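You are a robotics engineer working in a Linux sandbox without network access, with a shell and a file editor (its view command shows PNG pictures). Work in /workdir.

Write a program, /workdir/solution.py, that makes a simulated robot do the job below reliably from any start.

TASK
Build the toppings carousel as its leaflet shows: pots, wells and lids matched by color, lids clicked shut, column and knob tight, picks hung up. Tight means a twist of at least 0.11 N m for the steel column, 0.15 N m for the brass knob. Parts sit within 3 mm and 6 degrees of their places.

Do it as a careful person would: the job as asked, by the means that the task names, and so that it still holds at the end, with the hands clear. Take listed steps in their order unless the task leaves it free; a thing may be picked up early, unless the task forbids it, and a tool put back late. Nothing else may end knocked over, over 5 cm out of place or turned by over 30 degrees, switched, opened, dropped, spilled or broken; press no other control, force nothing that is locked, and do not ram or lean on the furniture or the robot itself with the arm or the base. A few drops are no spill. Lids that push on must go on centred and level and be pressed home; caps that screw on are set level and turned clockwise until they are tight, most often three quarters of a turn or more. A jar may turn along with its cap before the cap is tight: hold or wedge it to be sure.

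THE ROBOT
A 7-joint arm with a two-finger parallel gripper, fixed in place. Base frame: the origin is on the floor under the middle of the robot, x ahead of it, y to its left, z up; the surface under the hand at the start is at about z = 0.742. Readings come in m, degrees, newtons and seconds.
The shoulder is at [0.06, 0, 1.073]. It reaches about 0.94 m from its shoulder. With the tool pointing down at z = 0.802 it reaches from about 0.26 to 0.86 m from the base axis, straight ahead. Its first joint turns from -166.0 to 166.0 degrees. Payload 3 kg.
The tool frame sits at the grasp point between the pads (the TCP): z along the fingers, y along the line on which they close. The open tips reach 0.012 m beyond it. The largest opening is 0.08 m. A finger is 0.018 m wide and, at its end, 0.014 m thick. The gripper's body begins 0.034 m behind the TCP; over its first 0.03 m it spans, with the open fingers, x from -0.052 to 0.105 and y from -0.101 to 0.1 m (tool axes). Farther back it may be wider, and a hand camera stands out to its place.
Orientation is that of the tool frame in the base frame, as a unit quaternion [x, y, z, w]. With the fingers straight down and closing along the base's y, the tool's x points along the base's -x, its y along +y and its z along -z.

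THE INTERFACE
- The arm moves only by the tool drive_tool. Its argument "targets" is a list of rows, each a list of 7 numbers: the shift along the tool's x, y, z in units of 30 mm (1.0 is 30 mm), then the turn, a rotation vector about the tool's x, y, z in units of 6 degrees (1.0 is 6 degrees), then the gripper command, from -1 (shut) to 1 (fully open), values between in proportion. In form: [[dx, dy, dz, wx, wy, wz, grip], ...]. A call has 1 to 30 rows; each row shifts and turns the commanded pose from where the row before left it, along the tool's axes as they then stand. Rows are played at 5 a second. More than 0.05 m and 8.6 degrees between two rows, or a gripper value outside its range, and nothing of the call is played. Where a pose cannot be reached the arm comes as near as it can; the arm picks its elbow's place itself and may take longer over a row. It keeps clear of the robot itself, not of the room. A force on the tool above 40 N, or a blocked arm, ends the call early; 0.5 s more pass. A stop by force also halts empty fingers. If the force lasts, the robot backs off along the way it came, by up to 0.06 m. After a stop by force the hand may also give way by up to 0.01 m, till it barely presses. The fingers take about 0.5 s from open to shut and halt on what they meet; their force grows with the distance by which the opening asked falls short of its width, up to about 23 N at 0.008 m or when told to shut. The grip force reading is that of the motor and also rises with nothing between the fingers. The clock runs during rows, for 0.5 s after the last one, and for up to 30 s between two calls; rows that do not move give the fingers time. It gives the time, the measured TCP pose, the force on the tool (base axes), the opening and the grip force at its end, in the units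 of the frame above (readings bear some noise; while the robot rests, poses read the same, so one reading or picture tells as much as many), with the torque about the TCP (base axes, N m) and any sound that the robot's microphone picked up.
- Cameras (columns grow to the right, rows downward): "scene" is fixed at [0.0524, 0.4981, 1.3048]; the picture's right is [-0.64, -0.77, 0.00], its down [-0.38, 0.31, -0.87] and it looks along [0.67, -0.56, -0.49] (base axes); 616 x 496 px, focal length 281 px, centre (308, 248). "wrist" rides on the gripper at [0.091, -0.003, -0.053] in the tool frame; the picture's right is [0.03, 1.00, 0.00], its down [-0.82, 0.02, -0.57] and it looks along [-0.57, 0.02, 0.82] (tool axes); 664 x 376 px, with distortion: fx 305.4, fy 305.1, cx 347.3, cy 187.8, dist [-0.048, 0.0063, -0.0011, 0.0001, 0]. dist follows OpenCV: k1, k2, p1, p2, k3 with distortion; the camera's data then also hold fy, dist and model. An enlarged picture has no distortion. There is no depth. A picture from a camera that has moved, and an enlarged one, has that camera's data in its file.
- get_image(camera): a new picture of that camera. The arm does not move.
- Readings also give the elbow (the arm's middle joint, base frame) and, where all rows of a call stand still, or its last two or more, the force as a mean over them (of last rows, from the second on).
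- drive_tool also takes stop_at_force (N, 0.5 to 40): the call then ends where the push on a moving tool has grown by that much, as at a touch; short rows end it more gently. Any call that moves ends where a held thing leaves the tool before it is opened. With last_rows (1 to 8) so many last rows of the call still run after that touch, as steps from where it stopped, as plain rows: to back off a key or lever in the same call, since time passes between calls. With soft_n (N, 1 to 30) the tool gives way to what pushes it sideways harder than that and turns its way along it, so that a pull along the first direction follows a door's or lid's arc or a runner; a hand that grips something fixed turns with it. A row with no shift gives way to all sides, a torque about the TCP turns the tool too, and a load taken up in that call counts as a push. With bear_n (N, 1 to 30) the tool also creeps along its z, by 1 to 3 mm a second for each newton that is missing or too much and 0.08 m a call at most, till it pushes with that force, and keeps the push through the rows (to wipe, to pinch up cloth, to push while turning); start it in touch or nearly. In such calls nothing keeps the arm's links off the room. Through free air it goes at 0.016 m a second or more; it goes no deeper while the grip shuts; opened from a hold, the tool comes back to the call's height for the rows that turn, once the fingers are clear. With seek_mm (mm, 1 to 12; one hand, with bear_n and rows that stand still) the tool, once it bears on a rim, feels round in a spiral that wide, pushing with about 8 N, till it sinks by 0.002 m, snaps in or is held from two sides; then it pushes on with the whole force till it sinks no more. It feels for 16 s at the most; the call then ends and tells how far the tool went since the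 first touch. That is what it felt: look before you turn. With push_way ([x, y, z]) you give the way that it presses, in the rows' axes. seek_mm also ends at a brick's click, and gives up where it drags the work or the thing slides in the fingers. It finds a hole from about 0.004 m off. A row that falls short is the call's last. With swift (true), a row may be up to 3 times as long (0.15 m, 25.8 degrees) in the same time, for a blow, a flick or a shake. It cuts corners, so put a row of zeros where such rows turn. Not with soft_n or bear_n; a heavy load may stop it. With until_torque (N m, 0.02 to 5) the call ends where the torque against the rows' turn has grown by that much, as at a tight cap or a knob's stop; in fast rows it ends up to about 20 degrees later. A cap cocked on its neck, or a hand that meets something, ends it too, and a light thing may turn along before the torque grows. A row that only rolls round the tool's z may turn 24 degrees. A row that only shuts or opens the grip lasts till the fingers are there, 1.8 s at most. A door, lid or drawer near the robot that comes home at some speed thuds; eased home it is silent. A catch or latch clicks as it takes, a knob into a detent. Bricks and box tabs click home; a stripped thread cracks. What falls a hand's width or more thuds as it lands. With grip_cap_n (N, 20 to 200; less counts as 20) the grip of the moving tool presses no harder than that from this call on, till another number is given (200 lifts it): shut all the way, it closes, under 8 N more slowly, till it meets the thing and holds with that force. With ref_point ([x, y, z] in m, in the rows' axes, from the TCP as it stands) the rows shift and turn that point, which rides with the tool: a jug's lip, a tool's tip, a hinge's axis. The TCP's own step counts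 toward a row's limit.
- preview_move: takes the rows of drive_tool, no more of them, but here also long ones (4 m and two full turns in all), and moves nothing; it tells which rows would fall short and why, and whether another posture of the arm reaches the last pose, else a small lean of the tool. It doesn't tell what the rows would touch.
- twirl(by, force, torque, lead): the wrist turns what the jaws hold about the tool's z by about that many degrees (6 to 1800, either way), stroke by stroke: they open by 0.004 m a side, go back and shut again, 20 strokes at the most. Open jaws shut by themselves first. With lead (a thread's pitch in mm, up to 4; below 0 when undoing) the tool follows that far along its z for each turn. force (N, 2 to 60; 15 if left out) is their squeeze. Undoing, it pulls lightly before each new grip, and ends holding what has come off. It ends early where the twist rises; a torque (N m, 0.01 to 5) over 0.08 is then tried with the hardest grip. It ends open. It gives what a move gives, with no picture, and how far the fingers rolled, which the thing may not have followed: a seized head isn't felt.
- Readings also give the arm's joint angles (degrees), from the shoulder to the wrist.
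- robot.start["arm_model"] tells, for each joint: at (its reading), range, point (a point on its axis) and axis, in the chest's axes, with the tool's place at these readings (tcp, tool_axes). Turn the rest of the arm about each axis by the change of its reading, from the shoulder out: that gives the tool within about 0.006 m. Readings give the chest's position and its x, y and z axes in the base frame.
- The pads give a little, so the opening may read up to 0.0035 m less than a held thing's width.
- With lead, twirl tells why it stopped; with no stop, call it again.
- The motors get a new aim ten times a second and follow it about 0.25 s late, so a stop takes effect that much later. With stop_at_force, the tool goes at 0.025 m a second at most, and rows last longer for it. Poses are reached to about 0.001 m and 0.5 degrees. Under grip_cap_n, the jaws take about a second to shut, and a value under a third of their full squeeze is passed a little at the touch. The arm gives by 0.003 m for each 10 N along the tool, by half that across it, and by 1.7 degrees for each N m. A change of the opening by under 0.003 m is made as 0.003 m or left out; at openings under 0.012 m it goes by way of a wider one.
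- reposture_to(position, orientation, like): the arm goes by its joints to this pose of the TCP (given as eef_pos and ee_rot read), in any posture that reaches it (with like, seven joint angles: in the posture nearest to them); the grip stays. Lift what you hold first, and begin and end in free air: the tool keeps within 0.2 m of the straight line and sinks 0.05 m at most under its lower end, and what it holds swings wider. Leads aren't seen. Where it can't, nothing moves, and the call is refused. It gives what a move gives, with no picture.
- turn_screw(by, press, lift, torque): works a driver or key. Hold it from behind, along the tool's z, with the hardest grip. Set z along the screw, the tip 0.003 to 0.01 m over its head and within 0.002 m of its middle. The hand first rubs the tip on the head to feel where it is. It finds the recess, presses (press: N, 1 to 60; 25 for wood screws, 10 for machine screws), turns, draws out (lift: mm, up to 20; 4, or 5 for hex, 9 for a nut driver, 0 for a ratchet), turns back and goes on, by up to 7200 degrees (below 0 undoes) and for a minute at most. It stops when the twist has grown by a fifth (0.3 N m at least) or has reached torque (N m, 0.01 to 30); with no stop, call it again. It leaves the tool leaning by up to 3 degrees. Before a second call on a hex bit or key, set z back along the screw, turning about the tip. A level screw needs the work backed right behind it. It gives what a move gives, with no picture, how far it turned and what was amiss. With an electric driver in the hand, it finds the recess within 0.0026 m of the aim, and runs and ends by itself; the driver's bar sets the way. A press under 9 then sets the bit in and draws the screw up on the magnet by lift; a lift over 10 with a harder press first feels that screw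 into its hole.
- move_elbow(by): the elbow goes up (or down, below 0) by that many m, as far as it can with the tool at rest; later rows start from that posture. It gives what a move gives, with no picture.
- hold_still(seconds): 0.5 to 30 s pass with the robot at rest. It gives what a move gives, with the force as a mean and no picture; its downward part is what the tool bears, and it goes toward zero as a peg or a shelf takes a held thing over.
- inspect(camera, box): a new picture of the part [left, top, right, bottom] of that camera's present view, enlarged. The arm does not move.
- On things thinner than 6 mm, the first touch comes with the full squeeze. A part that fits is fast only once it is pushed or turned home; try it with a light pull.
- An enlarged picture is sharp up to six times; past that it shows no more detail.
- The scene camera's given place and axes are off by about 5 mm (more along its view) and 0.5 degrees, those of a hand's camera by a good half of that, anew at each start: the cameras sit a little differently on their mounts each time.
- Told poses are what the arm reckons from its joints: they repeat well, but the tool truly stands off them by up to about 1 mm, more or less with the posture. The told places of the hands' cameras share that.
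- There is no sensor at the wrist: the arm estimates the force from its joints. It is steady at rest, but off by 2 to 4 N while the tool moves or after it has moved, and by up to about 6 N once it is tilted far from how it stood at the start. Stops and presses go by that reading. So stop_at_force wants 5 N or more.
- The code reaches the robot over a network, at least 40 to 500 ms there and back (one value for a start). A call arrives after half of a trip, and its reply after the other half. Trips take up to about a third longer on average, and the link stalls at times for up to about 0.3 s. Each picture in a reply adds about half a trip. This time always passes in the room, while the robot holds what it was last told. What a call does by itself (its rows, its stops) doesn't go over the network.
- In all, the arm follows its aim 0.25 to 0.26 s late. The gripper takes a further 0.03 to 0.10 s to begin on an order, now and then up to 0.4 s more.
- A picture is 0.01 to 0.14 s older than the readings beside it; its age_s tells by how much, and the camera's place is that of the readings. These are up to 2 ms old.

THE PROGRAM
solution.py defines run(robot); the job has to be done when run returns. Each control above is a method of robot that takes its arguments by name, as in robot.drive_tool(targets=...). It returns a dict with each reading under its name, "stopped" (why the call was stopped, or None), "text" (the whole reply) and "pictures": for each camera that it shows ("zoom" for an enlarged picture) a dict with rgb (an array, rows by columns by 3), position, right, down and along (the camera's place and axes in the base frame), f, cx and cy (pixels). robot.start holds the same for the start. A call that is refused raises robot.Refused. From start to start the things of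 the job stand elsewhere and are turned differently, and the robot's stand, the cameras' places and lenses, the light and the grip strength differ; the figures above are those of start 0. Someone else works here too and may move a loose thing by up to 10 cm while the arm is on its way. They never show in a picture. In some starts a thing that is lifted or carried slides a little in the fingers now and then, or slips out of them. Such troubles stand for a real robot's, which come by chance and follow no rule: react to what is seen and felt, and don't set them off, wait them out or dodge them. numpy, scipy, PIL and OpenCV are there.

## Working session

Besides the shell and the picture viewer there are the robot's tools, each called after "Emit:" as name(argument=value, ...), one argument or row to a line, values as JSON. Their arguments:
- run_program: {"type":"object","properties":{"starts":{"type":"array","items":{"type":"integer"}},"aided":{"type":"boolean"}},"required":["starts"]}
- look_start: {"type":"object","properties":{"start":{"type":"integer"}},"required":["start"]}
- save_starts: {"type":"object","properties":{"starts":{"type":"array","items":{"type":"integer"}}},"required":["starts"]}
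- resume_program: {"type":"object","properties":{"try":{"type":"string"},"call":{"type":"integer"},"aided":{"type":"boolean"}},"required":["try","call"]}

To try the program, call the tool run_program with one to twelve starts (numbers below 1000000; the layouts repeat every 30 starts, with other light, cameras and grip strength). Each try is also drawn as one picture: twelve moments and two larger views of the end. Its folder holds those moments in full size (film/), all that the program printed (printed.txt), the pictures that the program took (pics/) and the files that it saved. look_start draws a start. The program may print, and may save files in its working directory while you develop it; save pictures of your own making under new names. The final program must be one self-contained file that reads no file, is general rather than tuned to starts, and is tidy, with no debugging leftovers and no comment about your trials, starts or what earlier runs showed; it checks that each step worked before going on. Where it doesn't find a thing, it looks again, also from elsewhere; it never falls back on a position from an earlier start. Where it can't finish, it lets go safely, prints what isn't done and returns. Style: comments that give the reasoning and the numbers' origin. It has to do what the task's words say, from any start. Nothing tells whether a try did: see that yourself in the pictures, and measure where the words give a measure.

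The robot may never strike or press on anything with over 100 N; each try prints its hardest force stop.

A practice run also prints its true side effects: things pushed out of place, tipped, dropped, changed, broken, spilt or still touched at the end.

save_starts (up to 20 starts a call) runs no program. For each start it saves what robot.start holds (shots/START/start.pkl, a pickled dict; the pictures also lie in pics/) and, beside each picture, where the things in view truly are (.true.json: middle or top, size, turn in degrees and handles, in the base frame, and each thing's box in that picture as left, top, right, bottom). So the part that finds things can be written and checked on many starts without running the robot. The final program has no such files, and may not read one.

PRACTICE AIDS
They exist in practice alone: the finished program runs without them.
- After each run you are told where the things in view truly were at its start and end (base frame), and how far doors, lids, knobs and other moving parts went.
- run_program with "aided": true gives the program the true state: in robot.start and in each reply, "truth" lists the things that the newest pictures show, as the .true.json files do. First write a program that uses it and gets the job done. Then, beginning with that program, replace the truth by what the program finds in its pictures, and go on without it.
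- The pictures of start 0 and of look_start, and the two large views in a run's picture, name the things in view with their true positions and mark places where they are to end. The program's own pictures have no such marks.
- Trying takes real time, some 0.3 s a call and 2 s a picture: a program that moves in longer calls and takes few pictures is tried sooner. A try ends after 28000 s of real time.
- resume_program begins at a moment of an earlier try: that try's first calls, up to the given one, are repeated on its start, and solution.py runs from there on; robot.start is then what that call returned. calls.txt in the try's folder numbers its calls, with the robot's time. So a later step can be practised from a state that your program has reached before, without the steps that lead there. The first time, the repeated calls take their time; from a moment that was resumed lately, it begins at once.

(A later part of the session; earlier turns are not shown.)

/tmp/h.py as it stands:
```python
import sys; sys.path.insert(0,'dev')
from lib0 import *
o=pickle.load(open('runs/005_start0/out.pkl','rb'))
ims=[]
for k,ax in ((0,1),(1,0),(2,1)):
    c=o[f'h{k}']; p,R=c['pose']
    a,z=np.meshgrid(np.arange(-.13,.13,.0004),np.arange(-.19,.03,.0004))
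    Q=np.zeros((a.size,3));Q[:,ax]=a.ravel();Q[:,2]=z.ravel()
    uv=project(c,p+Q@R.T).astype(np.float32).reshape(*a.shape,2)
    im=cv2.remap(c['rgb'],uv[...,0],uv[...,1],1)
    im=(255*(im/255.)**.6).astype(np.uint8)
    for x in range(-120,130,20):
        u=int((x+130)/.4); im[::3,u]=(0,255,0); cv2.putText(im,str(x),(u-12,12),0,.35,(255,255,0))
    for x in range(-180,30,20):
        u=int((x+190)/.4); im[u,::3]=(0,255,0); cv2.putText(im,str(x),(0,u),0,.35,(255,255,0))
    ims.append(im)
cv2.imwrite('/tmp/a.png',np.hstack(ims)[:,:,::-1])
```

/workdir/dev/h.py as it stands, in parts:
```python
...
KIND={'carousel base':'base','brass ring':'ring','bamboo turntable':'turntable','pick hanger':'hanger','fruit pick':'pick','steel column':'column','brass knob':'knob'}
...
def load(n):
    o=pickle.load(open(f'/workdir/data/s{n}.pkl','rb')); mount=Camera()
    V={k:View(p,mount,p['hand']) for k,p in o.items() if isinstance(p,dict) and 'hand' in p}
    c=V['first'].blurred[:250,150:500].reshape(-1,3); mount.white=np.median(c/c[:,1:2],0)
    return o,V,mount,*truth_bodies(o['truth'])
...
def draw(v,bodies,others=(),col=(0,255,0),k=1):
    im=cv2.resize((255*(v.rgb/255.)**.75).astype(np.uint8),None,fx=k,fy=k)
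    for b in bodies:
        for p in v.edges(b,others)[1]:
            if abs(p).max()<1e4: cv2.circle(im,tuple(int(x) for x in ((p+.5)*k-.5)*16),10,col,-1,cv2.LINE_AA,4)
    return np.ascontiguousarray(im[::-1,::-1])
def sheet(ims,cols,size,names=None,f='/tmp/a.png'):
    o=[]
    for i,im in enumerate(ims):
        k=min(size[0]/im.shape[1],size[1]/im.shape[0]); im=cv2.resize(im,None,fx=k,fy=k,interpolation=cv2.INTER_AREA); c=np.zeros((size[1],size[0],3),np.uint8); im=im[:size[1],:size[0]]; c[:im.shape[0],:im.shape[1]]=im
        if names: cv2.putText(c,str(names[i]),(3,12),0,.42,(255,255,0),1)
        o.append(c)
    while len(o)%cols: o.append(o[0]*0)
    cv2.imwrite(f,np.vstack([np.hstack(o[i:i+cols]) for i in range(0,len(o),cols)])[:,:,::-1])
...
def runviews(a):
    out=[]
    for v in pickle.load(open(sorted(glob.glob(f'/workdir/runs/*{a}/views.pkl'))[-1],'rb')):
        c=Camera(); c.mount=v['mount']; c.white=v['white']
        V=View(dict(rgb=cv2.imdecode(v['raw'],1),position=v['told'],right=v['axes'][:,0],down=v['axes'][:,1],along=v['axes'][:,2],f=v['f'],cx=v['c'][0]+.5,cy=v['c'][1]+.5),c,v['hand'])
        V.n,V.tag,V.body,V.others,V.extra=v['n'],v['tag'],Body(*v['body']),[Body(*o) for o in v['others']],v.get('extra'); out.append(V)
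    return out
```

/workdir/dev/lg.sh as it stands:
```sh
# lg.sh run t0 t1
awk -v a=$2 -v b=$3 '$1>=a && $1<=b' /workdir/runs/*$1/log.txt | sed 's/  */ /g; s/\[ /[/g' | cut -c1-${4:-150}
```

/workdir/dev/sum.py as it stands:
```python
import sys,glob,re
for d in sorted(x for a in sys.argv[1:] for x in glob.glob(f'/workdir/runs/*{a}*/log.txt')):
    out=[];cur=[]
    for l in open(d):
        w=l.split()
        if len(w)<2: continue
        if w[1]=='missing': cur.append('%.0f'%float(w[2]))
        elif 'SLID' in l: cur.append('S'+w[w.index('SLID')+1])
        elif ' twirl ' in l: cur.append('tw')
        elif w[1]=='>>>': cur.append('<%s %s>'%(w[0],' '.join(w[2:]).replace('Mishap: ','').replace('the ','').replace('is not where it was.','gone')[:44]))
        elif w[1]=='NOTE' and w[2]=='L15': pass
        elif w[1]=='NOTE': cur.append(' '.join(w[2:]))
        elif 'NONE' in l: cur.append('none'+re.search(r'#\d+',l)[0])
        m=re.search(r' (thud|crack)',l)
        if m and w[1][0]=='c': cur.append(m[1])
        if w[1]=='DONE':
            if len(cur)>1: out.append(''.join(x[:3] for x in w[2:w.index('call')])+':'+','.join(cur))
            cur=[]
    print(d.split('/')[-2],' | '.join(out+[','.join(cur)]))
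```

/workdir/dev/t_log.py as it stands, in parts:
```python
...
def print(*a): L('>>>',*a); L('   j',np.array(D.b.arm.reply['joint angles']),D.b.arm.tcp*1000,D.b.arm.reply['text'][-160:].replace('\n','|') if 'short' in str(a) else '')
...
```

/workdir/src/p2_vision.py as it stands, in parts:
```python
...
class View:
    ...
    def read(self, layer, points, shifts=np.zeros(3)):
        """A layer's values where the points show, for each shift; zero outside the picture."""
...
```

Emit:
run_program(
  starts=[171,175,178,179,165,167,173,177,152,162,151,174],
  aided=true,
)

```text
start 171: the program ran to its end; ended at 1821 s after 875 calls; force stops 0; side effects: none; picture: runs/031_start171/film.png
truly, at the start (base frame, m): carousel base middle [0.604, 0.23, 0.782], turned -148.0 degrees; brass ring middle [0.651, 0.061, 0.752], turned 30.0 degrees; bamboo turntable middle [0.809, 0.487, 0.762], turned 173.0 degrees; pick hanger middle [0.637, -0.152, 0.754], turned 97.0 degrees; red topping pot middle [0.659, 0.509, 0.771], turned 2.0 degrees; blue topping pot middle [0.674, 0.42, 0.771], turned 82.0 degrees; green topping pot middle [0.477, 0.548, 0.771], turned -72.0 degrees; yellow topping pot middle [0.516, 0.621, 0.771], turned 102.0 degrees; purple topping pot middle [0.434, 0.421, 0.771], turned 111.0 degrees; fruit pick middle [0.726, -0.02, 0.795], turned 37.0 degrees; fruit pick middle [0.74, -0.064, 0.795], turned 9.0 degrees; fruit pick middle [0.754, -0.109, 0.795], turned 113.0 degrees; steel column middle [0.782, 0.255, 0.803], turned 113.0 degrees; brass knob middle [0.7, 0.247, 0.758], turned 1.0 degrees; red pot lid middle [0.466, 0.131, 0.752], turned 16.0 degrees; blue pot lid middle [0.549, 0.109, 0.752], turned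 82.0 degrees
truly, at the end (base frame, m): bamboo turntable middle [0.603, 0.236, 0.791], turned 167.0 degrees; pick hanger middle [0.605, 0.235, 0.904], turned 135.0 degrees; red topping pot middle [0.618, 0.294, 0.806], turned -115.0 degrees; blue topping pot middle [0.552, 0.267, 0.806], turned 115.0 degrees; green topping pot middle [0.558, 0.195, 0.806], turned -71.0 degrees; yellow topping pot middle [0.627, 0.179, 0.806], turned 151.0 degrees; purple topping pot middle [0.665, 0.24, 0.806], turned 103.0 degrees; fruit pick middle [0.611, 0.213, 0.894], turned 4.0 degrees; fruit pick middle [0.621, 0.251, 0.894], turned 76.0 degrees; fruit pick middle [0.583, 0.241, 0.894], turned 88.0 degrees; steel column middle [0.605, 0.235, 0.865], turned -164.0 degrees; brass knob middle [0.605, 0.235, 0.924], turned 79.0 degrees; red pot lid middle [0.618, 0.294, 0.831], turned -14.0 degrees; blue pot lid middle [0.552, 0.267, 0.831], turned 71.0 degrees; green pot lid middle [0.558, 0.195, 0.831], turned -41.0 degrees; yellow pot lid middle [0.627, 0.179, 0.831], turned 97.0 degrees
1821 >>> The carousel is built.

start 175: the program ran to its end; ended at 1260 s after 736 calls; force stops 0; side effects: carousel knob was dropped, not set down; picture: runs/031_start175/film.png
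truly, at the start (base frame, m): carousel base middle [0.65, 0.213, 0.778], turned 179.0 degrees; brass ring middle [0.755, -0.073, 0.747], turned 131.0 degrees; bamboo turntable middle [0.752, 0.548, 0.757], turned -79.0 degrees; pick hanger middle [0.577, 0.017, 0.749], turned -105.0 degrees; red topping pot middle [0.501, 0.446, 0.767], turned -101.0 degrees; blue topping pot middle [0.399, 0.335, 0.767], turned 100.0 degrees; green topping pot middle [0.548, 0.619, 0.767], turned 103.0 degrees; yellow topping pot middle [0.361, 0.444, 0.767], turned 179.0 degrees; purple topping pot middle [0.591, 0.433, 0.767], turned 94.0 degrees; fruit pick middle [0.78, 0.107, 0.791], turned -18.0 degrees; fruit pick middle [0.759, 0.065, 0.791], turned -7.0 degrees; fruit pick middle [0.739, 0.022, 0.791], turned -132.0 degrees; steel column middle [0.776, 0.233, 0.799], turned 79.0 degrees; brass knob middle [0.819, 0.258, 0.753], turned 146.0 degrees; red pot lid middle [0.552, 0.268, 0.748], turned 68.0 degrees; blue pot lid middle [0.901, -0.009, 0.748], turned -78.0 degrees
truly, at the end (base frame, m): bamboo turntable middle [0.651, 0.212, 0.787], turned -109.0 degrees; pick hanger middle [0.651, 0.212, 0.901], turned -90.0 degrees; red topping pot middle [0.594, 0.233, 0.802], turned -131.0 degrees; blue topping pot middle [0.615, 0.163, 0.802], turned 110.0 degrees; green topping pot middle [0.686, 0.162, 0.802], turned -160.0 degrees; yellow topping pot middle [0.711, 0.231, 0.802], turned -161.0 degrees; purple topping pot middle [0.653, 0.275, 0.802], turned 113.0 degrees; fruit pick middle [0.78, 0.107, 0.791], turned -18.0 degrees; fruit pick middle [0.759, 0.065, 0.791], turned -7.0 degrees; fruit pick middle [0.739, 0.022, 0.791], turned -132.0 degrees;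 steel column middle [0.651, 0.213, 0.862], turned 66.0 degrees; brass knob middle [0.555, 0.191, 0.757], turned 110.0 degrees; red pot lid middle [0.594, 0.233, 0.827], turned 43.0 degrees; blue pot lid middle [0.615, 0.163, 0.827], turned -64.0 degrees; green pot lid middle [0.686, 0.162, 0.827], turned 152.0 degrees; yellow pot lid middle [0.711, 0.231, 0.827], turned -141.0 degrees
1259 >>> Not done: knob, first pick, second pick, third pick.

start 178: the program ran to its end; ended at 1498 s after 847 calls; force stops 0; side effects: none; picture: runs/031_start178/film.png
truly, at the start (base frame, m): carousel base middle [0.611, 0.283, 0.769], turned -91.0 degrees; brass ring middle [0.443, 0.3, 0.738], turned 15.0 degrees; bamboo turntable middle [0.744, 0.554, 0.749], turned -97.0 degrees; pick hanger middle [0.44, 0.177, 0.74], turned -91.0 degrees; red topping pot middle [0.394, 0.553, 0.758], turned 149.0 degrees; blue topping pot middle [0.566, 0.385, 0.758], turned 110.0 degrees; green topping pot middle [0.471, 0.547, 0.758], turned 129.0 degrees; yellow topping pot middle [0.453, 0.401, 0.758], turned -28.0 degrees; purple topping pot middle [0.554, 0.465, 0.758], turned -54.0 degrees; fruit pick middle [0.766, 0.155, 0.783], turned 66.0 degrees; fruit pick middle [0.798, 0.119, 0.783], turned -108.0 degrees; fruit pick middle [0.83, 0.084, 0.783], turned -71.0 degrees; steel column middle [0.723, 0.243, 0.79], turned 106.0 degrees; brass knob middle [0.698, 0.337, 0.744], turned -179.0 degrees; red pot lid middle [0.369, 0.046, 0.738], turned -13.0 degrees; blue pot lid middle [0.669, 0.017, 0.738], turned 20.0 degrees
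truly, at the end (base frame, m): bamboo turntable middle [0.609, 0.282, 0.778], turned -140.0 degrees; pick hanger middle [0.61, 0.283, 0.895], turned -114.0 degrees; red topping pot middle [0.568, 0.331, 0.794], turned 99.0 degrees; blue topping pot middle [0.552, 0.26, 0.794], turned -135.0 degrees; green topping pot middle [0.614, 0.219, 0.794], turned 120.0 degrees; yellow topping pot middle [0.672, 0.269, 0.794], turned 29.0 degrees; purple topping pot middle [0.643, 0.337, 0.794], turned -37.0 degrees; fruit pick middle [0.628, 0.296, 0.885], turned 101.0 degrees; fruit pick middle [0.588, 0.293, 0.885], turned -143.0 degrees; fruit pick middle [0.613, 0.259, 0.885], turned 106.0 degrees; steel column middle [0.61, 0.283, 0.855], turned 73.0 degrees; brass knob middle [0.61, 0.283, 0.916], turned -158.0 degrees; red pot lid middle [0.568, 0.331, 0.819], turned -164.0 degrees; blue pot lid middle [0.552, 0.26, 0.819], turned 56.0 degrees; green pot lid middle [0.614, 0.219, 0.819], turned 99.0 degrees; yellow pot lid middle [0.672, 0.269, 0.819], turned -49.0 degrees
1497 >>> The carousel is built.

start 179: the program ran to its end; ended at 613 s after 396 calls; force stops 0; side effects: none; picture: runs/031_start179/film.png
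truly, at the start (base frame, m): carousel base middle [0.517, 0.331, 0.776], turned 88.0 degrees; brass ring middle [0.459, -0.013, 0.746], turned 51.0 degrees; bamboo turntable middle [0.689, 0.607, 0.756], turned -81.0 degrees; pick hanger middle [0.68, 0.192, 0.748], turned -97.0 degrees; red topping pot middle [0.384, 0.38, 0.765], turned -150.0 degrees; blue topping pot middle [0.442, 0.494, 0.765], turned -155.0 degrees; green topping pot middle [0.537, 0.548, 0.765], turned -180.0 degrees; yellow topping pot middle [0.563, 0.489, 0.765], turned -131.0 degrees; purple topping pot middle [0.516, 0.628, 0.765], turned 85.0 degrees; fruit pick middle [0.725, 0.062, 0.789], turned 131.0 degrees; fruit pick middle [0.748, 0.022, 0.789], turned -134.0 degrees; fruit pick middle [0.772, -0.018, 0.789], turned -142.0 degrees; steel column middle [0.757, 0.288, 0.797], turned 130.0 degrees; brass knob middle [0.708, 0.335, 0.752], turned -24.0 degrees; red pot lid middle [0.47, 0.064, 0.746], turned 108.0 degrees; blue pot lid middle [0.439, 0.25, 0.746], turned 28.0 degrees
truly, at the end (base frame, m): carousel base middle [0.517, 0.331, 0.776], turned 88.0 degrees; bamboo turntable middle [0.517, 0.331, 0.785], turned -118.0 degrees; pick hanger middle [0.68, 0.192, 0.748], turned -97.0 degrees; red topping pot middle [0.384, 0.38, 0.765], turned -150.0 degrees; blue topping pot middle [0.442, 0.494, 0.765], turned -155.0 degrees; green topping pot middle [0.537, 0.548, 0.765], turned -180.0 degrees; yellow topping pot middle [0.563, 0.489, 0.765], turned -131.0 degrees; purple topping pot middle [0.516, 0.628, 0.765], turned 85.0 degrees; fruit pick middle [0.725, 0.062, 0.789], turned 131.0 degrees; fruit pick middle [0.748, 0.022, 0.789], turned -134.0 degrees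; fruit pick middle [0.772, -0.018, 0.789], turned -142.0 degrees; steel column middle [0.661, 0.279, 0.797], turned 37.0 degrees; brass knob middle [0.708, 0.335, 0.752], turned -24.0 degrees; red pot lid middle [0.47, 0.064, 0.746], turned 108.0 degrees; blue pot lid middle [0.45, 0.187, 0.746], turned -53.0 degrees; green pot lid middle [0.617, -0.046, 0.746], turned -172.0 degrees
 613 >>> Not done: column, red pot, blue pot, green pot, yellow pot, purple pot, red lid,

start 165: the program ran to its end; ended at 1647 s after 764 calls; force stops 0; side effects: none; picture: runs/031_start165/film.png
truly, at the start (base frame, m): carousel base middle [0.564, 0.206, 0.769], turned -74.0 degrees; brass ring middle [0.604, -0.099, 0.741], turned 159.0 degrees; bamboo turntable middle [0.737, 0.538, 0.751], turned 4.0 degrees; pick hanger middle [0.564, 0.051, 0.743], turned -163.0 degrees; red topping pot middle [0.579, 0.409, 0.759], turned -138.0 degrees; blue topping pot middle [0.545, 0.486, 0.759], turned 6.0 degrees; green topping pot middle [0.428, 0.408, 0.759], turned 148.0 degrees; yellow topping pot middle [0.403, 0.328, 0.759], turned 171.0 degrees; purple topping pot middle [0.522, 0.36, 0.759], turned -57.0 degrees; fruit pick middle [0.679, -0.053, 0.782], turned 31.0 degrees; fruit pick middle [0.688, -0.095, 0.782], turned 104.0 degrees; fruit pick middle [0.697, -0.137, 0.782], turned 65.0 degrees; steel column middle [0.708, 0.063, 0.788], turned 59.0 degrees; brass knob middle [0.67, 0.247, 0.747], turned 6.0 degrees; red pot lid middle [0.75, 0.128, 0.742], turned 161.0 degrees; blue pot lid middle [0.466, -0.09, 0.742], turned 3.0 degrees
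truly, at the end (base frame, m): bamboo turntable middle [0.566, 0.205, 0.777], turned -20.0 degrees; pick hanger middle [0.565, 0.206, 0.882], turned -153.0 degrees; red topping pot middle [0.545, 0.152, 0.792], turned -177.0 degrees; blue topping pot middle [0.61, 0.169, 0.792], turned 133.0 degrees; green topping pot middle [0.613, 0.237, 0.792], turned 169.0 degrees; yellow topping pot middle [0.55, 0.26, 0.792], turned -17.0 degrees; purple topping pot middle [0.509, 0.208, 0.792], turned -36.0 degrees; fruit pick middle [0.679, -0.053, 0.782], turned 31.0 degrees; fruit pick middle [0.688, -0.095, 0.782], turned 104.0 degrees; fruit pick middle [0.697, -0.137, 0.782], turned 65.0 degrees; steel column middle [0.565, 0.206, 0.846], turned 79.0 degrees; brass knob middle [0.54, 0.274, 0.746], turned -132.0 degrees; red pot lid middle [0.545, 0.152, 0.814], turned 150.0 degrees; blue pot lid middle [0.61, 0.169, 0.814], turned 99.0 degrees; green pot lid middle [0.613, 0.237, 0.814], turned 138.0 degrees; yellow pot lid middle [0.55, 0.26, 0.814], turned -50.0 degrees
1646 >>> Not done: knob, first pick, second pick, third pick.

start 167: the program ran to its end; ended at 1585 s after 831 calls; force stops 0; side effects: none; picture: runs/031_start167/film.png
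truly, at the start (base frame, m): carousel base middle [0.538, 0.273, 0.772], turned -103.0 degrees; brass ring middle [0.624, 0.097, 0.742], turned -124.0 degrees; bamboo turntable middle [0.768, 0.498, 0.752], turned -92.0 degrees; pick hanger middle [0.576, -0.149, 0.744], turned 38.0 degrees; red topping pot middle [0.632, 0.399, 0.762], turned 88.0 degrees; blue topping pot middle [0.607, 0.617, 0.762], turned 68.0 degrees; green topping pot middle [0.491, 0.405, 0.762], turned 99.0 degrees; yellow topping pot middle [0.525, 0.494, 0.762], turned -12.0 degrees; purple topping pot middle [0.625, 0.535, 0.762], turned 98.0 degrees; fruit pick middle [0.837, 0.003, 0.786], turned -150.0 degrees; fruit pick middle [0.821, -0.041, 0.786], turned -157.0 degrees; fruit pick middle [0.805, -0.084, 0.786], turned 140.0 degrees; steel column middle [0.766, 0.287, 0.793], turned 141.0 degrees; brass knob middle [0.659, 0.273, 0.748], turned 72.0 degrees; red pot lid middle [0.689, 0.191, 0.742], turned 58.0 degrees; blue pot lid middle [0.333, 0.097, 0.742], turned -70.0 degrees
truly, at the end (base frame, m): bamboo turntable middle [0.484, 0.281, 0.781], turned -102.0 degrees; pick hanger middle [0.484, 0.282, 0.895], turned 116.0 degrees; red topping pot middle [0.424, 0.295, 0.797], turned 23.0 degrees; blue topping pot middle [0.454, 0.23, 0.797], turned 56.0 degrees; green topping pot middle [0.525, 0.236, 0.797], turned -55.0 degrees; yellow topping pot middle [0.54, 0.307, 0.797], turned 83.0 degrees; purple topping pot middle [0.478, 0.344, 0.797], turned -73.0 degrees; fruit pick middle [0.465, 0.295, 0.885], turned 152.0 degrees; fruit pick middle [0.483, 0.26, 0.885], turned 4.0 degrees; fruit pick middle [0.504, 0.293, 0.885], turned 148.0 degrees; steel column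 middle [0.485, 0.283, 0.856], turned 16.0 degrees; brass knob middle [0.485, 0.283, 0.916], turned -16.0 degrees; red pot lid middle [0.424, 0.295, 0.821], turned 89.0 degrees; blue pot lid middle [0.454, 0.23, 0.821], turned -89.0 degrees; green pot lid middle [0.525, 0.236, 0.821], turned 112.0 degrees; yellow pot lid middle [0.54, 0.307, 0.821], turned -53.0 degrees
1584 >>> The carousel is built.

start 173: the program ran to its end; ended at 1791 s after 1003 calls; force stops 0; side effects: none; picture: runs/031_start173/film.png
truly, at the start (base frame, m): carousel base middle [0.6, 0.191, 0.775], turned -99.0 degrees; brass ring middle [0.752, 0.061, 0.745], turned 27.0 degrees; bamboo turntable middle [0.79, 0.471, 0.755], turned -53.0 degrees; pick hanger middle [0.455, 0.12, 0.747], turned -161.0 degrees; red topping pot middle [0.651, 0.466, 0.764], turned 6.0 degrees; blue topping pot middle [0.616, 0.309, 0.764], turned -90.0 degrees; green topping pot middle [0.517, 0.366, 0.764], turned 167.0 degrees; yellow topping pot middle [0.385, 0.521, 0.764], turned 7.0 degrees; purple topping pot middle [0.489, 0.479, 0.764], turned 32.0 degrees; fruit pick middle [0.773, -0.017, 0.788], turned 114.0 degrees; fruit pick middle [0.765, -0.062, 0.788], turned -63.0 degrees; fruit pick middle [0.757, -0.107, 0.788], turned 57.0 degrees; steel column middle [0.748, 0.157, 0.795], turned 124.0 degrees; brass knob middle [0.772, 0.224, 0.751], turned -51.0 degrees; red pot lid middle [0.585, -0.139, 0.746], turned -113.0 degrees; blue pot lid middle [0.842, 0.149, 0.746], turned 45.0 degrees
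truly, at the end (base frame, m): bamboo turntable middle [0.602, 0.191, 0.783], turned -70.0 degrees; pick hanger middle [0.601, 0.193, 0.894], turned -164.0 degrees; red topping pot middle [0.545, 0.171, 0.799], turned -12.0 degrees; blue topping pot middle [0.603, 0.132, 0.799], turned 1.0 degrees; green topping pot middle [0.659, 0.176, 0.799], turned -103.0 degrees; yellow topping pot middle [0.634, 0.242, 0.799], turned 34.0 degrees; purple topping pot middle [0.565, 0.239, 0.799], turned 141.0 degrees; fruit pick middle [0.586, 0.177, 0.884], turned 82.0 degrees; fruit pick middle [0.595, 0.214, 0.884], turned 86.0 degrees; fruit pick middle [0.624, 0.187, 0.884], turned -6.0 degrees; steel column middle [0.601, 0.192, 0.856], turned 159.0 degrees; brass knob middle [0.601, 0.192, 0.914], turned -57.0 degrees; red pot lid middle [0.545, 0.171, 0.822], turned -73.0 degrees; blue pot lid middle [0.603, 0.132, 0.822], turned 58.0 degrees; green pot lid middle [0.659, 0.176, 0.822], turned -23.0 degrees; yellow pot lid middle [0.634, 0.242, 0.822], turned 54.0 degrees
1790 >>> The carousel is built.

start 177: the program ran to its end; ended at 1917 s after 875 calls; force stops 0; side effects: none; picture: runs/031_start177/film.png
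truly, at the start (base frame, m): carousel base middle [0.662, 0.289, 0.774], turned 5.0 degrees; brass ring middle [0.536, 0.342, 0.746], turned 137.0 degrees; bamboo turntable middle [0.785, 0.474, 0.756], turned -105.0 degrees; pick hanger middle [0.646, 0.163, 0.748], turned 103.0 degrees; red topping pot middle [0.508, 0.526, 0.764], turned 25.0 degrees; blue topping pot middle [0.495, 0.405, 0.764], turned 158.0 degrees; green topping pot middle [0.563, 0.674, 0.764], turned 65.0 degrees; yellow topping pot middle [0.619, 0.564, 0.764], turned 176.0 degrees; purple topping pot middle [0.614, 0.42, 0.764], turned 48.0 degrees; fruit pick middle [0.758, 0.014, 0.786], turned -24.0 degrees; fruit pick middle [0.754, -0.028, 0.786], turned -69.0 degrees; fruit pick middle [0.751, -0.07, 0.786], turned -43.0 degrees; steel column middle [0.869, 0.281, 0.793], turned 54.0 degrees; brass knob middle [0.828, 0.267, 0.752], turned 138.0 degrees; red pot lid middle [0.485, -0.032, 0.747], turned -94.0 degrees; blue pot lid middle [0.619, 0.003, 0.747], turned 33.0 degrees
truly, at the end (base frame, m): bamboo turntable middle [0.662, 0.288, 0.782], turned -115.0 degrees; pick hanger middle [0.663, 0.289, 0.885], turned 120.0 degrees; red topping pot middle [0.611, 0.312, 0.796], turned 11.0 degrees; blue topping pot middle [0.624, 0.248, 0.796], turned -158.0 degrees; green topping pot middle [0.689, 0.24, 0.796], turned 166.0 degrees; yellow topping pot middle [0.717, 0.3, 0.796], turned -123.0 degrees; purple topping pot middle [0.669, 0.345, 0.796], turned -116.0 degrees; fruit pick middle [0.681, 0.299, 0.876], turned 64.0 degrees; fruit pick middle [0.664, 0.268, 0.876], turned 81.0 degrees; fruit pick middle [0.645, 0.3, 0.876], turned -105.0 degrees; steel column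 middle [0.663, 0.289, 0.85], turned -6.0 degrees; brass knob middle [0.663, 0.289, 0.904], turned 13.0 degrees; red pot lid middle [0.611, 0.312, 0.818], turned -84.0 degrees; blue pot lid middle [0.624, 0.248, 0.818], turned 66.0 degrees; green pot lid middle [0.689, 0.24, 0.818], turned 4.0 degrees; yellow pot lid middle [0.717, 0.3, 0.818], turned -156.0 degrees
1916 >>> The carousel is built.

start 152: the program ran to its end; ended at 874 s after 297 calls; force stops 0; side effects: none; picture: runs/031_start152/film.png
truly, at the start (base frame, m): carousel base middle [0.597, 0.055, 0.772], turned 77.0 degrees; brass ring middle [0.648, -0.099, 0.741], turned 170.0 degrees; bamboo turntable middle [0.78, 0.284, 0.752], turned -82.0 degrees; pick hanger middle [0.405, -0.036, 0.743], turned 2.0 degrees; red topping pot middle [0.477, 0.44, 0.761], turned 75.0 degrees; blue topping pot middle [0.535, 0.326, 0.761], turned 74.0 degrees; green topping pot middle [0.638, 0.256, 0.761], turned -88.0 degrees; yellow topping pot middle [0.629, 0.359, 0.761], turned 90.0 degrees; purple topping pot middle [0.574, 0.206, 0.761], turned 74.0 degrees; fruit pick middle [0.771, -0.127, 0.785], turned 80.0 degrees; fruit pick middle [0.753, -0.171, 0.785], turned -56.0 degrees; fruit pick middle [0.735, -0.214, 0.785], turned 119.0 degrees; steel column middle [0.827, 0.1, 0.793], turned 71.0 degrees; brass knob middle [0.747, 0.119, 0.747], turned -153.0 degrees; red pot lid middle [0.602, -0.155, 0.742], turned 132.0 degrees; blue pot lid middle [0.733, 0.016, 0.742], turned 63.0 degrees
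truly, at the end (base frame, m): red topping pot middle [0.477, 0.44, 0.761], turned 75.0 degrees; blue topping pot middle [0.535, 0.326, 0.761], turned 74.0 degrees; green topping pot middle [0.638, 0.256, 0.761], turned -88.0 degrees; yellow topping pot middle [0.629, 0.359, 0.761], turned 90.0 degrees; steel post middle [0.533, 0.508, 0.772], turned 39.0 degrees; black knob middle [0.633, 0.539, 0.747], turned 134.0 degrees; egg rack middle [0.598, 0.689, 0.743], turned -53.0 degrees
 873 >>> Not done: column, red pot, blue pot, green pot, yellow pot, purple pot, red lid,

start 162: the program ran to its end; ended at 1542 s after 785 calls; force stops 1, the hardest at 40 N; side effects: none; picture: runs/031_start162/film.png
truly, at the start (base frame, m): carousel base middle [0.482, 0.288, 0.772], turned 120.0 degrees; brass ring middle [0.531, 0.154, 0.741], turned 28.0 degrees; bamboo turntable middle [0.762, 0.466, 0.752], turned -86.0 degrees; pick hanger middle [0.664, 0.158, 0.744], turned 174.0 degrees; red topping pot middle [0.502, 0.465, 0.761], turned -113.0 degrees; blue topping pot middle [0.317, 0.337, 0.761], turned 146.0 degrees; green topping pot middle [0.606, 0.494, 0.761], turned -81.0 degrees; yellow topping pot middle [0.519, 0.561, 0.761], turned -135.0 degrees; purple topping pot middle [0.53, 0.401, 0.761], turned 87.0 degrees; fruit pick middle [0.734, 0.079, 0.786], turned 45.0 degrees; fruit pick middle [0.767, 0.046, 0.786], turned -94.0 degrees; fruit pick middle [0.8, 0.012, 0.786], turned -35.0 degrees; steel column middle [0.775, 0.243, 0.793], turned 77.0 degrees; brass knob middle [0.698, 0.258, 0.748], turned 49.0 degrees; red pot lid middle [0.444, 0.102, 0.742], turned -18.0 degrees; blue pot lid middle [0.56, -0.08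, 0.742], turned -28.0 degrees
truly, at the end (base frame, m): bamboo turntable middle [0.48, 0.286, 0.781], turned -129.0 degrees; pick hanger middle [0.48, 0.287, 0.896], turned -176.0 degrees; red topping pot middle [0.432, 0.326, 0.797], turned -140.0 degrees; blue topping pot middle [0.427, 0.253, 0.797], turned 124.0 degrees; green topping pot middle [0.496, 0.226, 0.797], turned -93.0 degrees; yellow topping pot middle [0.544, 0.283, 0.797], turned -71.0 degrees; purple topping pot middle [0.503, 0.346, 0.797], turned -128.0 degrees; fruit pick middle [0.502, 0.276, 0.886], turned 104.0 degrees; fruit pick middle [0.48, 0.31, 0.886], turned -120.0 degrees; fruit pick middle [0.461, 0.274, 0.886], turned -63.0 degrees; steel column middle [0.481, 0.287, 0.857], turned -37.0 degrees; brass knob middle [0.481, 0.287, 0.917], turned 51.0 degrees; red pot lid middle [0.432, 0.326, 0.822], turned -127.0 degrees; blue pot lid middle [0.427, 0.253, 0.822], turned 30.0 degrees; green pot lid middle [0.496, 0.226, 0.822], turned -28.0 degrees; yellow pot lid middle [0.544, 0.283, 0.822], turned -114.0 degrees
1541 >>> The carousel is built.

start 151: the program ran to its end; ended at 1733 s after 793 calls; force stops 0; side effects: none; picture: runs/031_start151/film.png
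truly, at the start (base frame, m): carousel base middle [0.679, 0.043, 0.783], turned -6.0 degrees; brass ring middle [0.47, 0.061, 0.754], turned 126.0 degrees; bamboo turntable middle [0.828, 0.214, 0.764], turned -165.0 degrees; pick hanger middle [0.398, -0.06, 0.756], turned 163.0 degrees; red topping pot middle [0.672, 0.331, 0.773], turned -19.0 degrees; blue topping pot middle [0.659, 0.183, 0.773], turned 103.0 degrees; green topping pot middle [0.441, 0.113, 0.773], turned -19.0 degrees; yellow topping pot middle [0.618, 0.275, 0.773], turned 102.0 degrees; purple topping pot middle [0.512, 0.215, 0.773], turned 57.0 degrees; fruit pick middle [0.774, -0.116, 0.796], turned 171.0 degrees; fruit pick middle [0.773, -0.16, 0.796], turned 14.0 degrees; fruit pick middle [0.772, -0.204, 0.796], turned -49.0 degrees; steel column middle [0.764, -0.037, 0.802], turned 84.0 degrees; brass knob middle [0.812, -0.056, 0.76], turned 57.0 degrees; red pot lid middle [0.568, -0.223, 0.755], turned -127.0 degrees; blue pot lid middle [0.71, -0.113, 0.755], turned -29.0 degrees
truly, at the end (base frame, m): bamboo turntable middle [0.678, 0.049, 0.791], turned 163.0 degrees; pick hanger middle [0.679, 0.048, 0.898], turned -151.0 degrees; red topping pot middle [0.695, 0.105, 0.806], turned -97.0 degrees; blue topping pot middle [0.63, 0.082, 0.806], turned 114.0 degrees; green topping pot middle [0.632, 0.014, 0.806], turned 24.0 degrees; yellow topping pot middle [0.697, -0.006, 0.806], turned 172.0 degrees; purple topping pot middle [0.737, 0.051, 0.806], turned 55.0 degrees; fruit pick middle [0.774, -0.116, 0.796], turned 171.0 degrees; fruit pick middle [0.773, -0.16, 0.796], turned 14.0 degrees; fruit pick middle [0.747, -0.085, 0.754], turned 166.0 degrees; steel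 column middle [0.679, 0.048, 0.861], turned 154.0 degrees; brass knob middle [0.679, 0.048, 0.917], turned -88.0 degrees; red pot lid middle [0.695, 0.105, 0.829], turned -80.0 degrees; blue pot lid middle [0.63, 0.082, 0.829], turned -76.0 degrees; green pot lid middle [0.632, 0.014, 0.829], turned 108.0 degrees; yellow pot lid middle [0.697, -0.006, 0.829], turned 124.0 degrees
1733 >>> Not done: first pick, second pick, third pick.

start 174: the program ran to its end; ended at 1847 s after 825 calls; force stops 0; side effects: none; picture: runs/031_start174/film.png
truly, at the start (base frame, m): carousel base middle [0.593, 0.197, 0.774], turned -39.0 degrees; brass ring middle [0.363, 0.029, 0.743], turned 125.0 degrees; bamboo turntable middle [0.747, 0.429, 0.754], turned -161.0 degrees; pick hanger middle [0.443, 0.104, 0.745], turned -100.0 degrees; red topping pot middle [0.438, 0.226, 0.763], turned 42.0 degrees; blue topping pot middle [0.5, 0.456, 0.763], turned 113.0 degrees; green topping pot middle [0.581, 0.3, 0.763], turned -154.0 degrees; yellow topping pot middle [0.351, 0.271, 0.763], turned -100.0 degrees; purple topping pot middle [0.484, 0.364, 0.763], turned -162.0 degrees; fruit pick middle [0.791, -0.085, 0.788], turned -16.0 degrees; fruit pick middle [0.778, -0.132, 0.788], turned 154.0 degrees; fruit pick middle [0.766, -0.178, 0.788], turned 67.0 degrees; steel column middle [0.765, 0.047, 0.796], turned 117.0 degrees; brass knob middle [0.739, 0.2, 0.75], turned -38.0 degrees; red pot lid middle [0.527, -0.046, 0.744], turned -166.0 degrees; blue pot lid middle [0.444, -0.112, 0.744], turned -171.0 degrees
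truly, at the end (base frame, m): bamboo turntable middle [0.591, 0.197, 0.784], turned 166.0 degrees; pick hanger middle [0.592, 0.197, 0.901], turned -127.0 degrees; red topping pot middle [0.607, 0.259, 0.8], turned -32.0 degrees; blue topping pot middle [0.537, 0.23, 0.8], turned 107.0 degrees; green topping pot middle [0.544, 0.156, 0.8], turned 28.0 degrees; yellow topping pot middle [0.617, 0.137, 0.8], turned -42.0 degrees; purple topping pot middle [0.656, 0.201, 0.8], turned -66.0 degrees; fruit pick middle [0.613, 0.206, 0.89], turned -10.0 degrees; fruit pick middle [0.575, 0.211, 0.89], turned -74.0 degrees; fruit pick middle [0.59, 0.172, 0.89], turned 47.0 degrees; steel column middle [0.593, 0.196, 0.861], turned 172.0 degrees; brass knob middle [0.593, 0.196, 0.922], turned 90.0 degrees; red pot lid middle [0.607, 0.259, 0.825], turned -123.0 degrees; blue pot lid middle [0.537, 0.23, 0.825], turned 81.0 degrees; green pot lid middle [0.544, 0.156, 0.825], turned 129.0 degrees; yellow pot lid middle [0.617, 0.137, 0.825], turned -92.0 degrees
1846 >>> The carousel is built.
```

```bash
cd /workdir && cat > dev/s.sh <<'E'
cd /workdir; python3 dev/sum.py $1 | sed 's/T-\?0\.[0-9]*,\?//g; s/none#[0-9]*,none/none/g; s/it slipped out of fingers./slip/g; s/[0-9],caught,\(tw,\)*//g; s/^[0-9]*_start//' | cut -c1-${2:-520}
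E
bash dev/s.sh 031_
```

```text
151 tur:put-lid0,put-column0,L-40,put-knob0,L12,DROP135,<281 slip>,S3.2,-0 | col:11, | kno: | DROP144,<1425 slip>,<1459 no way to first pick.>,<1509 no way to first pick.>,<1558 no way to first pick.>,<1607 no way to first pick.>,<1655 no way to first pick.>,<1703 no way to first pick.>,<1703 Stopped: first pick failed 7 times.>,<1733 Not done: first pick, second pick, third pic>
152 rin:43,10 | tur:thud,DROP278,<197 slip>,S1.4,1 | thud,DROP180,<315 slip>,<423 column is not to be seen.>,<463 no way to column.>,<530 no way to column.>,<646 column is not to be seen.>,<752 column is not to be seen.>,<857 column is not to be seen.>,<857 Stopped: column failed 7 times.>,<873 Not done: column, red pot, blue pot, green p>
162 rin:DROP1,<125 slip>,none#8,L30,DROP20,<209 slip>,none#20,L22,11 | tur:put-pot0,L22,0 | col: | kno: | <1541 The carousel is built.>
165 tur:drag,L12,-0 | col: | L-22,put-knob0,DROP124,<1041 slip>,<1137 knob is not to be seen.>,<1234 knob is not to be seen.>,<1331 knob is not to be seen.>,<1431 knob is not to be seen.>,<1540 knob is not to be seen.>,<1637 knob is not to be seen.>,<1637 Stopped: knob failed 7 times.>,<1646 Not done: knob, first pick, second pick, thi>
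167 rin:DROP124,<116 slip>,none#4,35,S4.9,12 | tur:put-pot0,drag,L12,thud,DROP296,<319 slip>,L12,0 | col: | kno: | secpic:S0.9,1 | <1584 The carousel is built.>
171 rin:45,12 | tur:put-knob0,drag,L22,18,S9.8,3,-0,STALE column [ 2. -6. -0.],STALE blue pot [ 6. -6. -1.],STALE red pot [ 5. -5. -1.] | col: | redpot:-0,STALE blue pot [ 6. -6. -1.] | purpot:DROP205,<763 slip>,0 | kno:L-12,put-knob0,thud,DROP80,<1301 slip>,none#167,L12,put-knob0,11, | <1821 The carousel is built.>
173 rin:DROP97,<124 slip>,none#8,45,45,45,12 | tur:put-pot0,put-lid0,drag,L12,-0 | col: | blupot:S1.5,S0.9,-0 | han:27,27,27,27,27,27,26,27,27,27,27,1 | kno:thud,DROP73,<1282 slip>,none#176,L-28,put-knob90,L-48,put-knob12,11, | <1790 The carousel is built.>
174 rin:L12,DROP132,<132 slip>,11 | tur:put-pot0,put-knob0,L12,0 | col:DROP156,<393 slip>,L-28,put-column12, | purlid:S1.6,1 | kno: | <1846 The carousel is built.>
175 tur:put-lid0,put-lid0,put-column0,L12,put-knob0,drag,L22,0 | col: | purlid:L22,0 | thud,DROP50,<999 slip>,none#157,<1072 hand met something.>,<1108 hand met something.>,<1141 hand met something.>,<1178 hand met something.>,<1213 hand met something.>,<1246 hand met something.>,<1246 Stopped: knob failed 7 times.>,<1259 Not done: knob, first pick, second pick, thi>
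177 tur:L22,put-column0,put-hanger0,L12,put-knob0,none#22,<268 turntable gone>,L12,31,0 | col: | grelid:S2.6,1 | kno:DROP101,<1227 slip>,DROP62,<1287 slip>,none#164,L-48,put-knob12, | <1916 The carousel is built.>
178 rin:DROP74,<111 slip>,none#8,11 | tur:put-column0,put-pot0,put-lid0,put-knob0,drag,L22,thud,DROP213,<358 slip>,L22,-0 | col: | kno: | <1497 The carousel is built.>
179 rin:44,S2.9,45,45,45,S2.0,45,45,S2.0,45,45,45,44,12 | tur:put-lid0,drag,L22,-0 | DROP0,<357 slip>,<380 hand met something.>,<399 hand met something.>,<418 hand met something.>,<439 hand met something.>,<459 hand met something.>,L22,put-column0,L-40,put-column0,L-12,put-column0,L-30,put-column0,L-40,put-column0,<600 no room to bring column to its place.>,<600 Stopped: column failed 7 times.>,<613 Not done: column, red pot, blue pot, green p>
```

```bash
cd /workdir && cat dev/err.py | head -20; python3 dev/err.py 02[3-9] 03 2>&1 | tail -14; bash dev/lg.sh 031_start179 357 545 160 | grep -v ' j \| sight turntable\| load ' | sed -n '1,12p;42,75p'
```

```text
import sys,glob,re,numpy as np,collections
np.set_printoptions(precision=1,suppress=True,sign=' ')
rows=[]
for d in sorted(x for a in sys.argv[1:] for x in glob.glob(f'/workdir/runs/*{a}*/log.txt')):
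    for l in open(d):
        m=re.search(r'(sight|load) (?:\w+ )?(\w+) #.*err\[(.*?)\]',l)
        if m and 'NONE' not in l:
            e=np.array(m[3].split(),float); dd=re.search(r' d(\d+) ',l)
            if abs(e).max()<4: rows.append((d.split('/')[-2][-4:],m[2],'load' if m[1]=='load' else 'near' if int(dd[1])<148 else 'mid' if int(dd[1])<225 else 'far',e))
for k in (0,1):
    for key in sorted({r[k] for r in rows}):
        print('%-9s'%key,*['%s %s'%(c,np.mean(E,0)) for c in('load','near','mid','far') for E in[[r[3] for r in rows if r[k]==key and r[2]==c and (k or r[1]!='turntable')]] if E])
t174      load [-0.3 -0.   0.1] near [-0.7  0.1  0.6] mid [-0.4 -0.   0.2] far [-0.4 -0.1  0.5]
t175      load [-1.  -0.2  1. ] near [-0.6 -0.2  0.5] mid [ 0.8  0.  -0.5] far [-0.7 -0.   1.2]
t177      load [-0.5  0.1  0.3] near [-0.6 -0.   0.6] mid [-0.4  0.   0.4] far [-0.4 -0.3  0.4]
t178      load [-0.1  0.1  0.7] near [-0.4  0.1  1.3] mid [ 0.1  0.   0.9] far [ 0.  -0.   0.8]
t179      load [-2.1 -0.  -0. ] near [-0.9 -0.1  0.2] mid [-0.5  0.  -0.5] far [-0.1  0.1 -0.2]
base      mid [-0.2  0.   0.2] far [-0.1  0.   0.2]
column    load [-0.6 -0.   0.1] near [-0.8 -0.1  0.4] mid [-0.5 -0.   0.4] far [ 0.   0.  -0.3]
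hanger    load [-1.2  0.1  0.4] near [-0.6  0.1  0.7] mid [-0.2  0.   0.1] far [-0.2  0.1 -0.1]
knob      load [-0.4 -0.   0.5] near [-0.5 -0.   0.6] mid [-0.3 -0.   0.6] far [ 0.2  0.1 -0.2]
lid       load [-0.4 -0.   0.5] near [-0.6 -0.1  0.5] mid [-0.6 -0.4  1.3] far [-0.7 -0.   0.9]
pick      load [ 0.7 -0.1 -0.3] near [ 0.1 -0.  -0.1] mid [ 0.2 -0.1 -0.2] far [ 0.2 -0.1 -0.1]
pot       load [-0.5 -0.   0.3] near [-1.1  0.   0.5] mid [-0.8  0.   0.7] far [-0.9  0.1  0.9]
ring      load [-1.3 -0.1  0.6] near [-0.9  0.1  0.7] mid [-0.6  0.   0.8] far [-0.5 -0.1  0.6]
turntable load [-0.4  0.4  0.3] near [-0.1  0.6  0.3] mid [-0.2  0.   0.2] far [ 0.1  0.2  0.3]
 357 >>> Mishap: it slipped out of the fingers.
 368 sight column #43 sup 0.83 moved [1.8 1. ] d260 err[2.9 0.1 -5.1] tilt 0/0.0 yaw -173.0
 368 grasp 14.0 [35.9 0. ]
 368 grasp 14.0 [35.9 0. ]
 371 sight column #44 sup 0.82 moved [-0.7 -0.5] d183 err[2.1 0.1 -5.1] tilt 0/0.0 yaw -173.0
 376 sight column #45 sup 0.74 moved [-0.3 0.4] d150 err[2. 0.6 -5.1] tilt 0/0.0 yaw -173.0
 379 c246 8 [519.1 332.5 885.6] w32.3 F [0.9 2.7 5.5] touch 
 380 c247 8 [518.9 332.7 885.6] w32.3 F [0.4 1.8 2.8] touch 
 380 >>> Mishap: the hand met something.
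 387 grasp 14.0 [35.9 0. ]
 387 grasp 14.0 [35.9 22. ]
 392 sight column #48 sup 0.77 moved [0.7 -0.2] d162 err[2.5 -0. -5.1] tilt 0/0.0 yaw -173.0
 483 c316 12 [519.6 332.3 884.8] w18.2 F [1.9 2.2 1.2] touch 
 484 take column #66 sup 0.75 [29.9 0.1 77.8] ax -21.8 sc 1.010
 484 NOTE put-column0
 493 grasp 14.0 [85.4 0. ]
 493 grasp 14.0 [169.4 -40. ]
 503 sight column #68 sup 0.80 moved [-0.9 -4.4] d210 err[-1.1 0.2 -0.5] tilt 0/0.0 yaw -138.0
 508 sight column #69 sup 0.87 moved [0. 0.2] d170 err[-1.1 -0. -0.5] tilt 0/0.0 yaw -138.0
 512 NOTE L-40
 513 take column #70 sup 0.85 [-51.8 -0.3 61.5] ax 40.2 sc 0.992
 513 NOTE put-column0
 526 c340 6 [660.5 280.2 820.3] w18.2 F [2.3 3.2 2. ] touch 
 531 grasp 14.0 [337. 0.]
 531 grasp 14.0 [325. -12.]
 535 sight column #72 sup 0.68 moved [0.6 -0.2] d195 err[-0.1 -0.1 -0.5] tilt 0/0.0 yaw 5.0
 539 sight column #73 sup 0.73 moved [-0.5 0.2] d158 err[-0.6 -0.2 -0.5] tilt 0/0.0 yaw 5.0
 543 NOTE L-12
 544 take column #74 sup 0.79 [-18.9 0. 79.2] ax 12.4 sc 0.990
 544 NOTE put-column0
```

```bash
cd /workdir && python3 - <<'E'
exec(open('/workdir/dev/h.py').read())
import re,json
ims=[]
for r in('031_start179','031_start173','031_start171'):
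    V=runviews(r)
    for k in('ring','hanger'):
        v=[v for v in V if v.tag=='load' and v.body.kind==k]
        if v and (k=='ring' or r=='031_start173'): ims.append(draw(v[0],[v[0].body],k=1.5))
sheet(ims,2,(760,440))
S={}
for f in glob.glob('shots/*/pics/*.true.json')+glob.glob('shots/*/*.true.json'):
    T=json.load(open(f)); T=T if isinstance(T,list) else T.get('things',[])
    t=[x for x in T if x['name']=='bamboo turntable']
    for x in T:
        if t and x['name'] in KIND: S.setdefault(x['name'],[]).append(np.r_[np.array(x['size'])/t[0]['size'][0]*180,1000*(x['centre'][2]-x['size'][2]/2-t[0]['centre'][2]+t[0]['size'][2]/2)])
for k,v in S.items(): print(k,np.mean(v,0),len(v))
for kind,bear in(('ring','base'),('hanger','column'),('knob','hanger'),('column','base'),('lid','pot'),('pick','hanger')):
    R=[]
    for f in sorted(glob.glob('runs/0[2-9]*/log.txt')):
        b=None
        for l in open(f):
            m=re.search(r'(sight|load) (?:\w+ )?(\w+) #.*err\[(.*?)\]',l)
            if m and m[1]=='sight': b=np.array(m[3].split(),float) if m[2]==bear else None; e=None
            elif m and m[2]==kind and b is not None: e=np.array(m[3].split(),float)
            elif 'missing' in l and b is not None and e is not None: R.append(e-b); b=None
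    R=np.array(R); R=R[abs(R).max(1)<5]; print(kind,len(R),R.mean(0),R.std(0))
E
```

```text
carousel base [117.25 117.25  71.43  -0.1 ] 60
brass ring [40.38 40.38 12.1  -0.17] 60
bamboo turntable [180.   181.96  32.44   0.  ] 60
pick hanger [62.78 62.78 16.12 -0.12] 60
fruit pick [12.63 12.63 85.97  5.95] 174
steel column [ 24.29  24.29 112.29  -0.12] 60
brass knob [23.28 23.28 24.29 -0.08] 60
ring 55 [-1.   -0.08  0.34] [0.76 0.44 0.45]
hanger 35 [-1.11  0.08  0.88] [0.62 0.48 0.45]
knob 30 [-0.46 -0.05  0.45] [0.94 0.53 0.49]
column 47 [-0.11  0.24 -0.23] [0.68 0.65 0.58]
lid 94 [-0.15 -0.06 -0.38] [0.98 0.44 0.45]
pick 66 [ 0.63 -0.07  0.08] [0.72 0.51 0.44]
```

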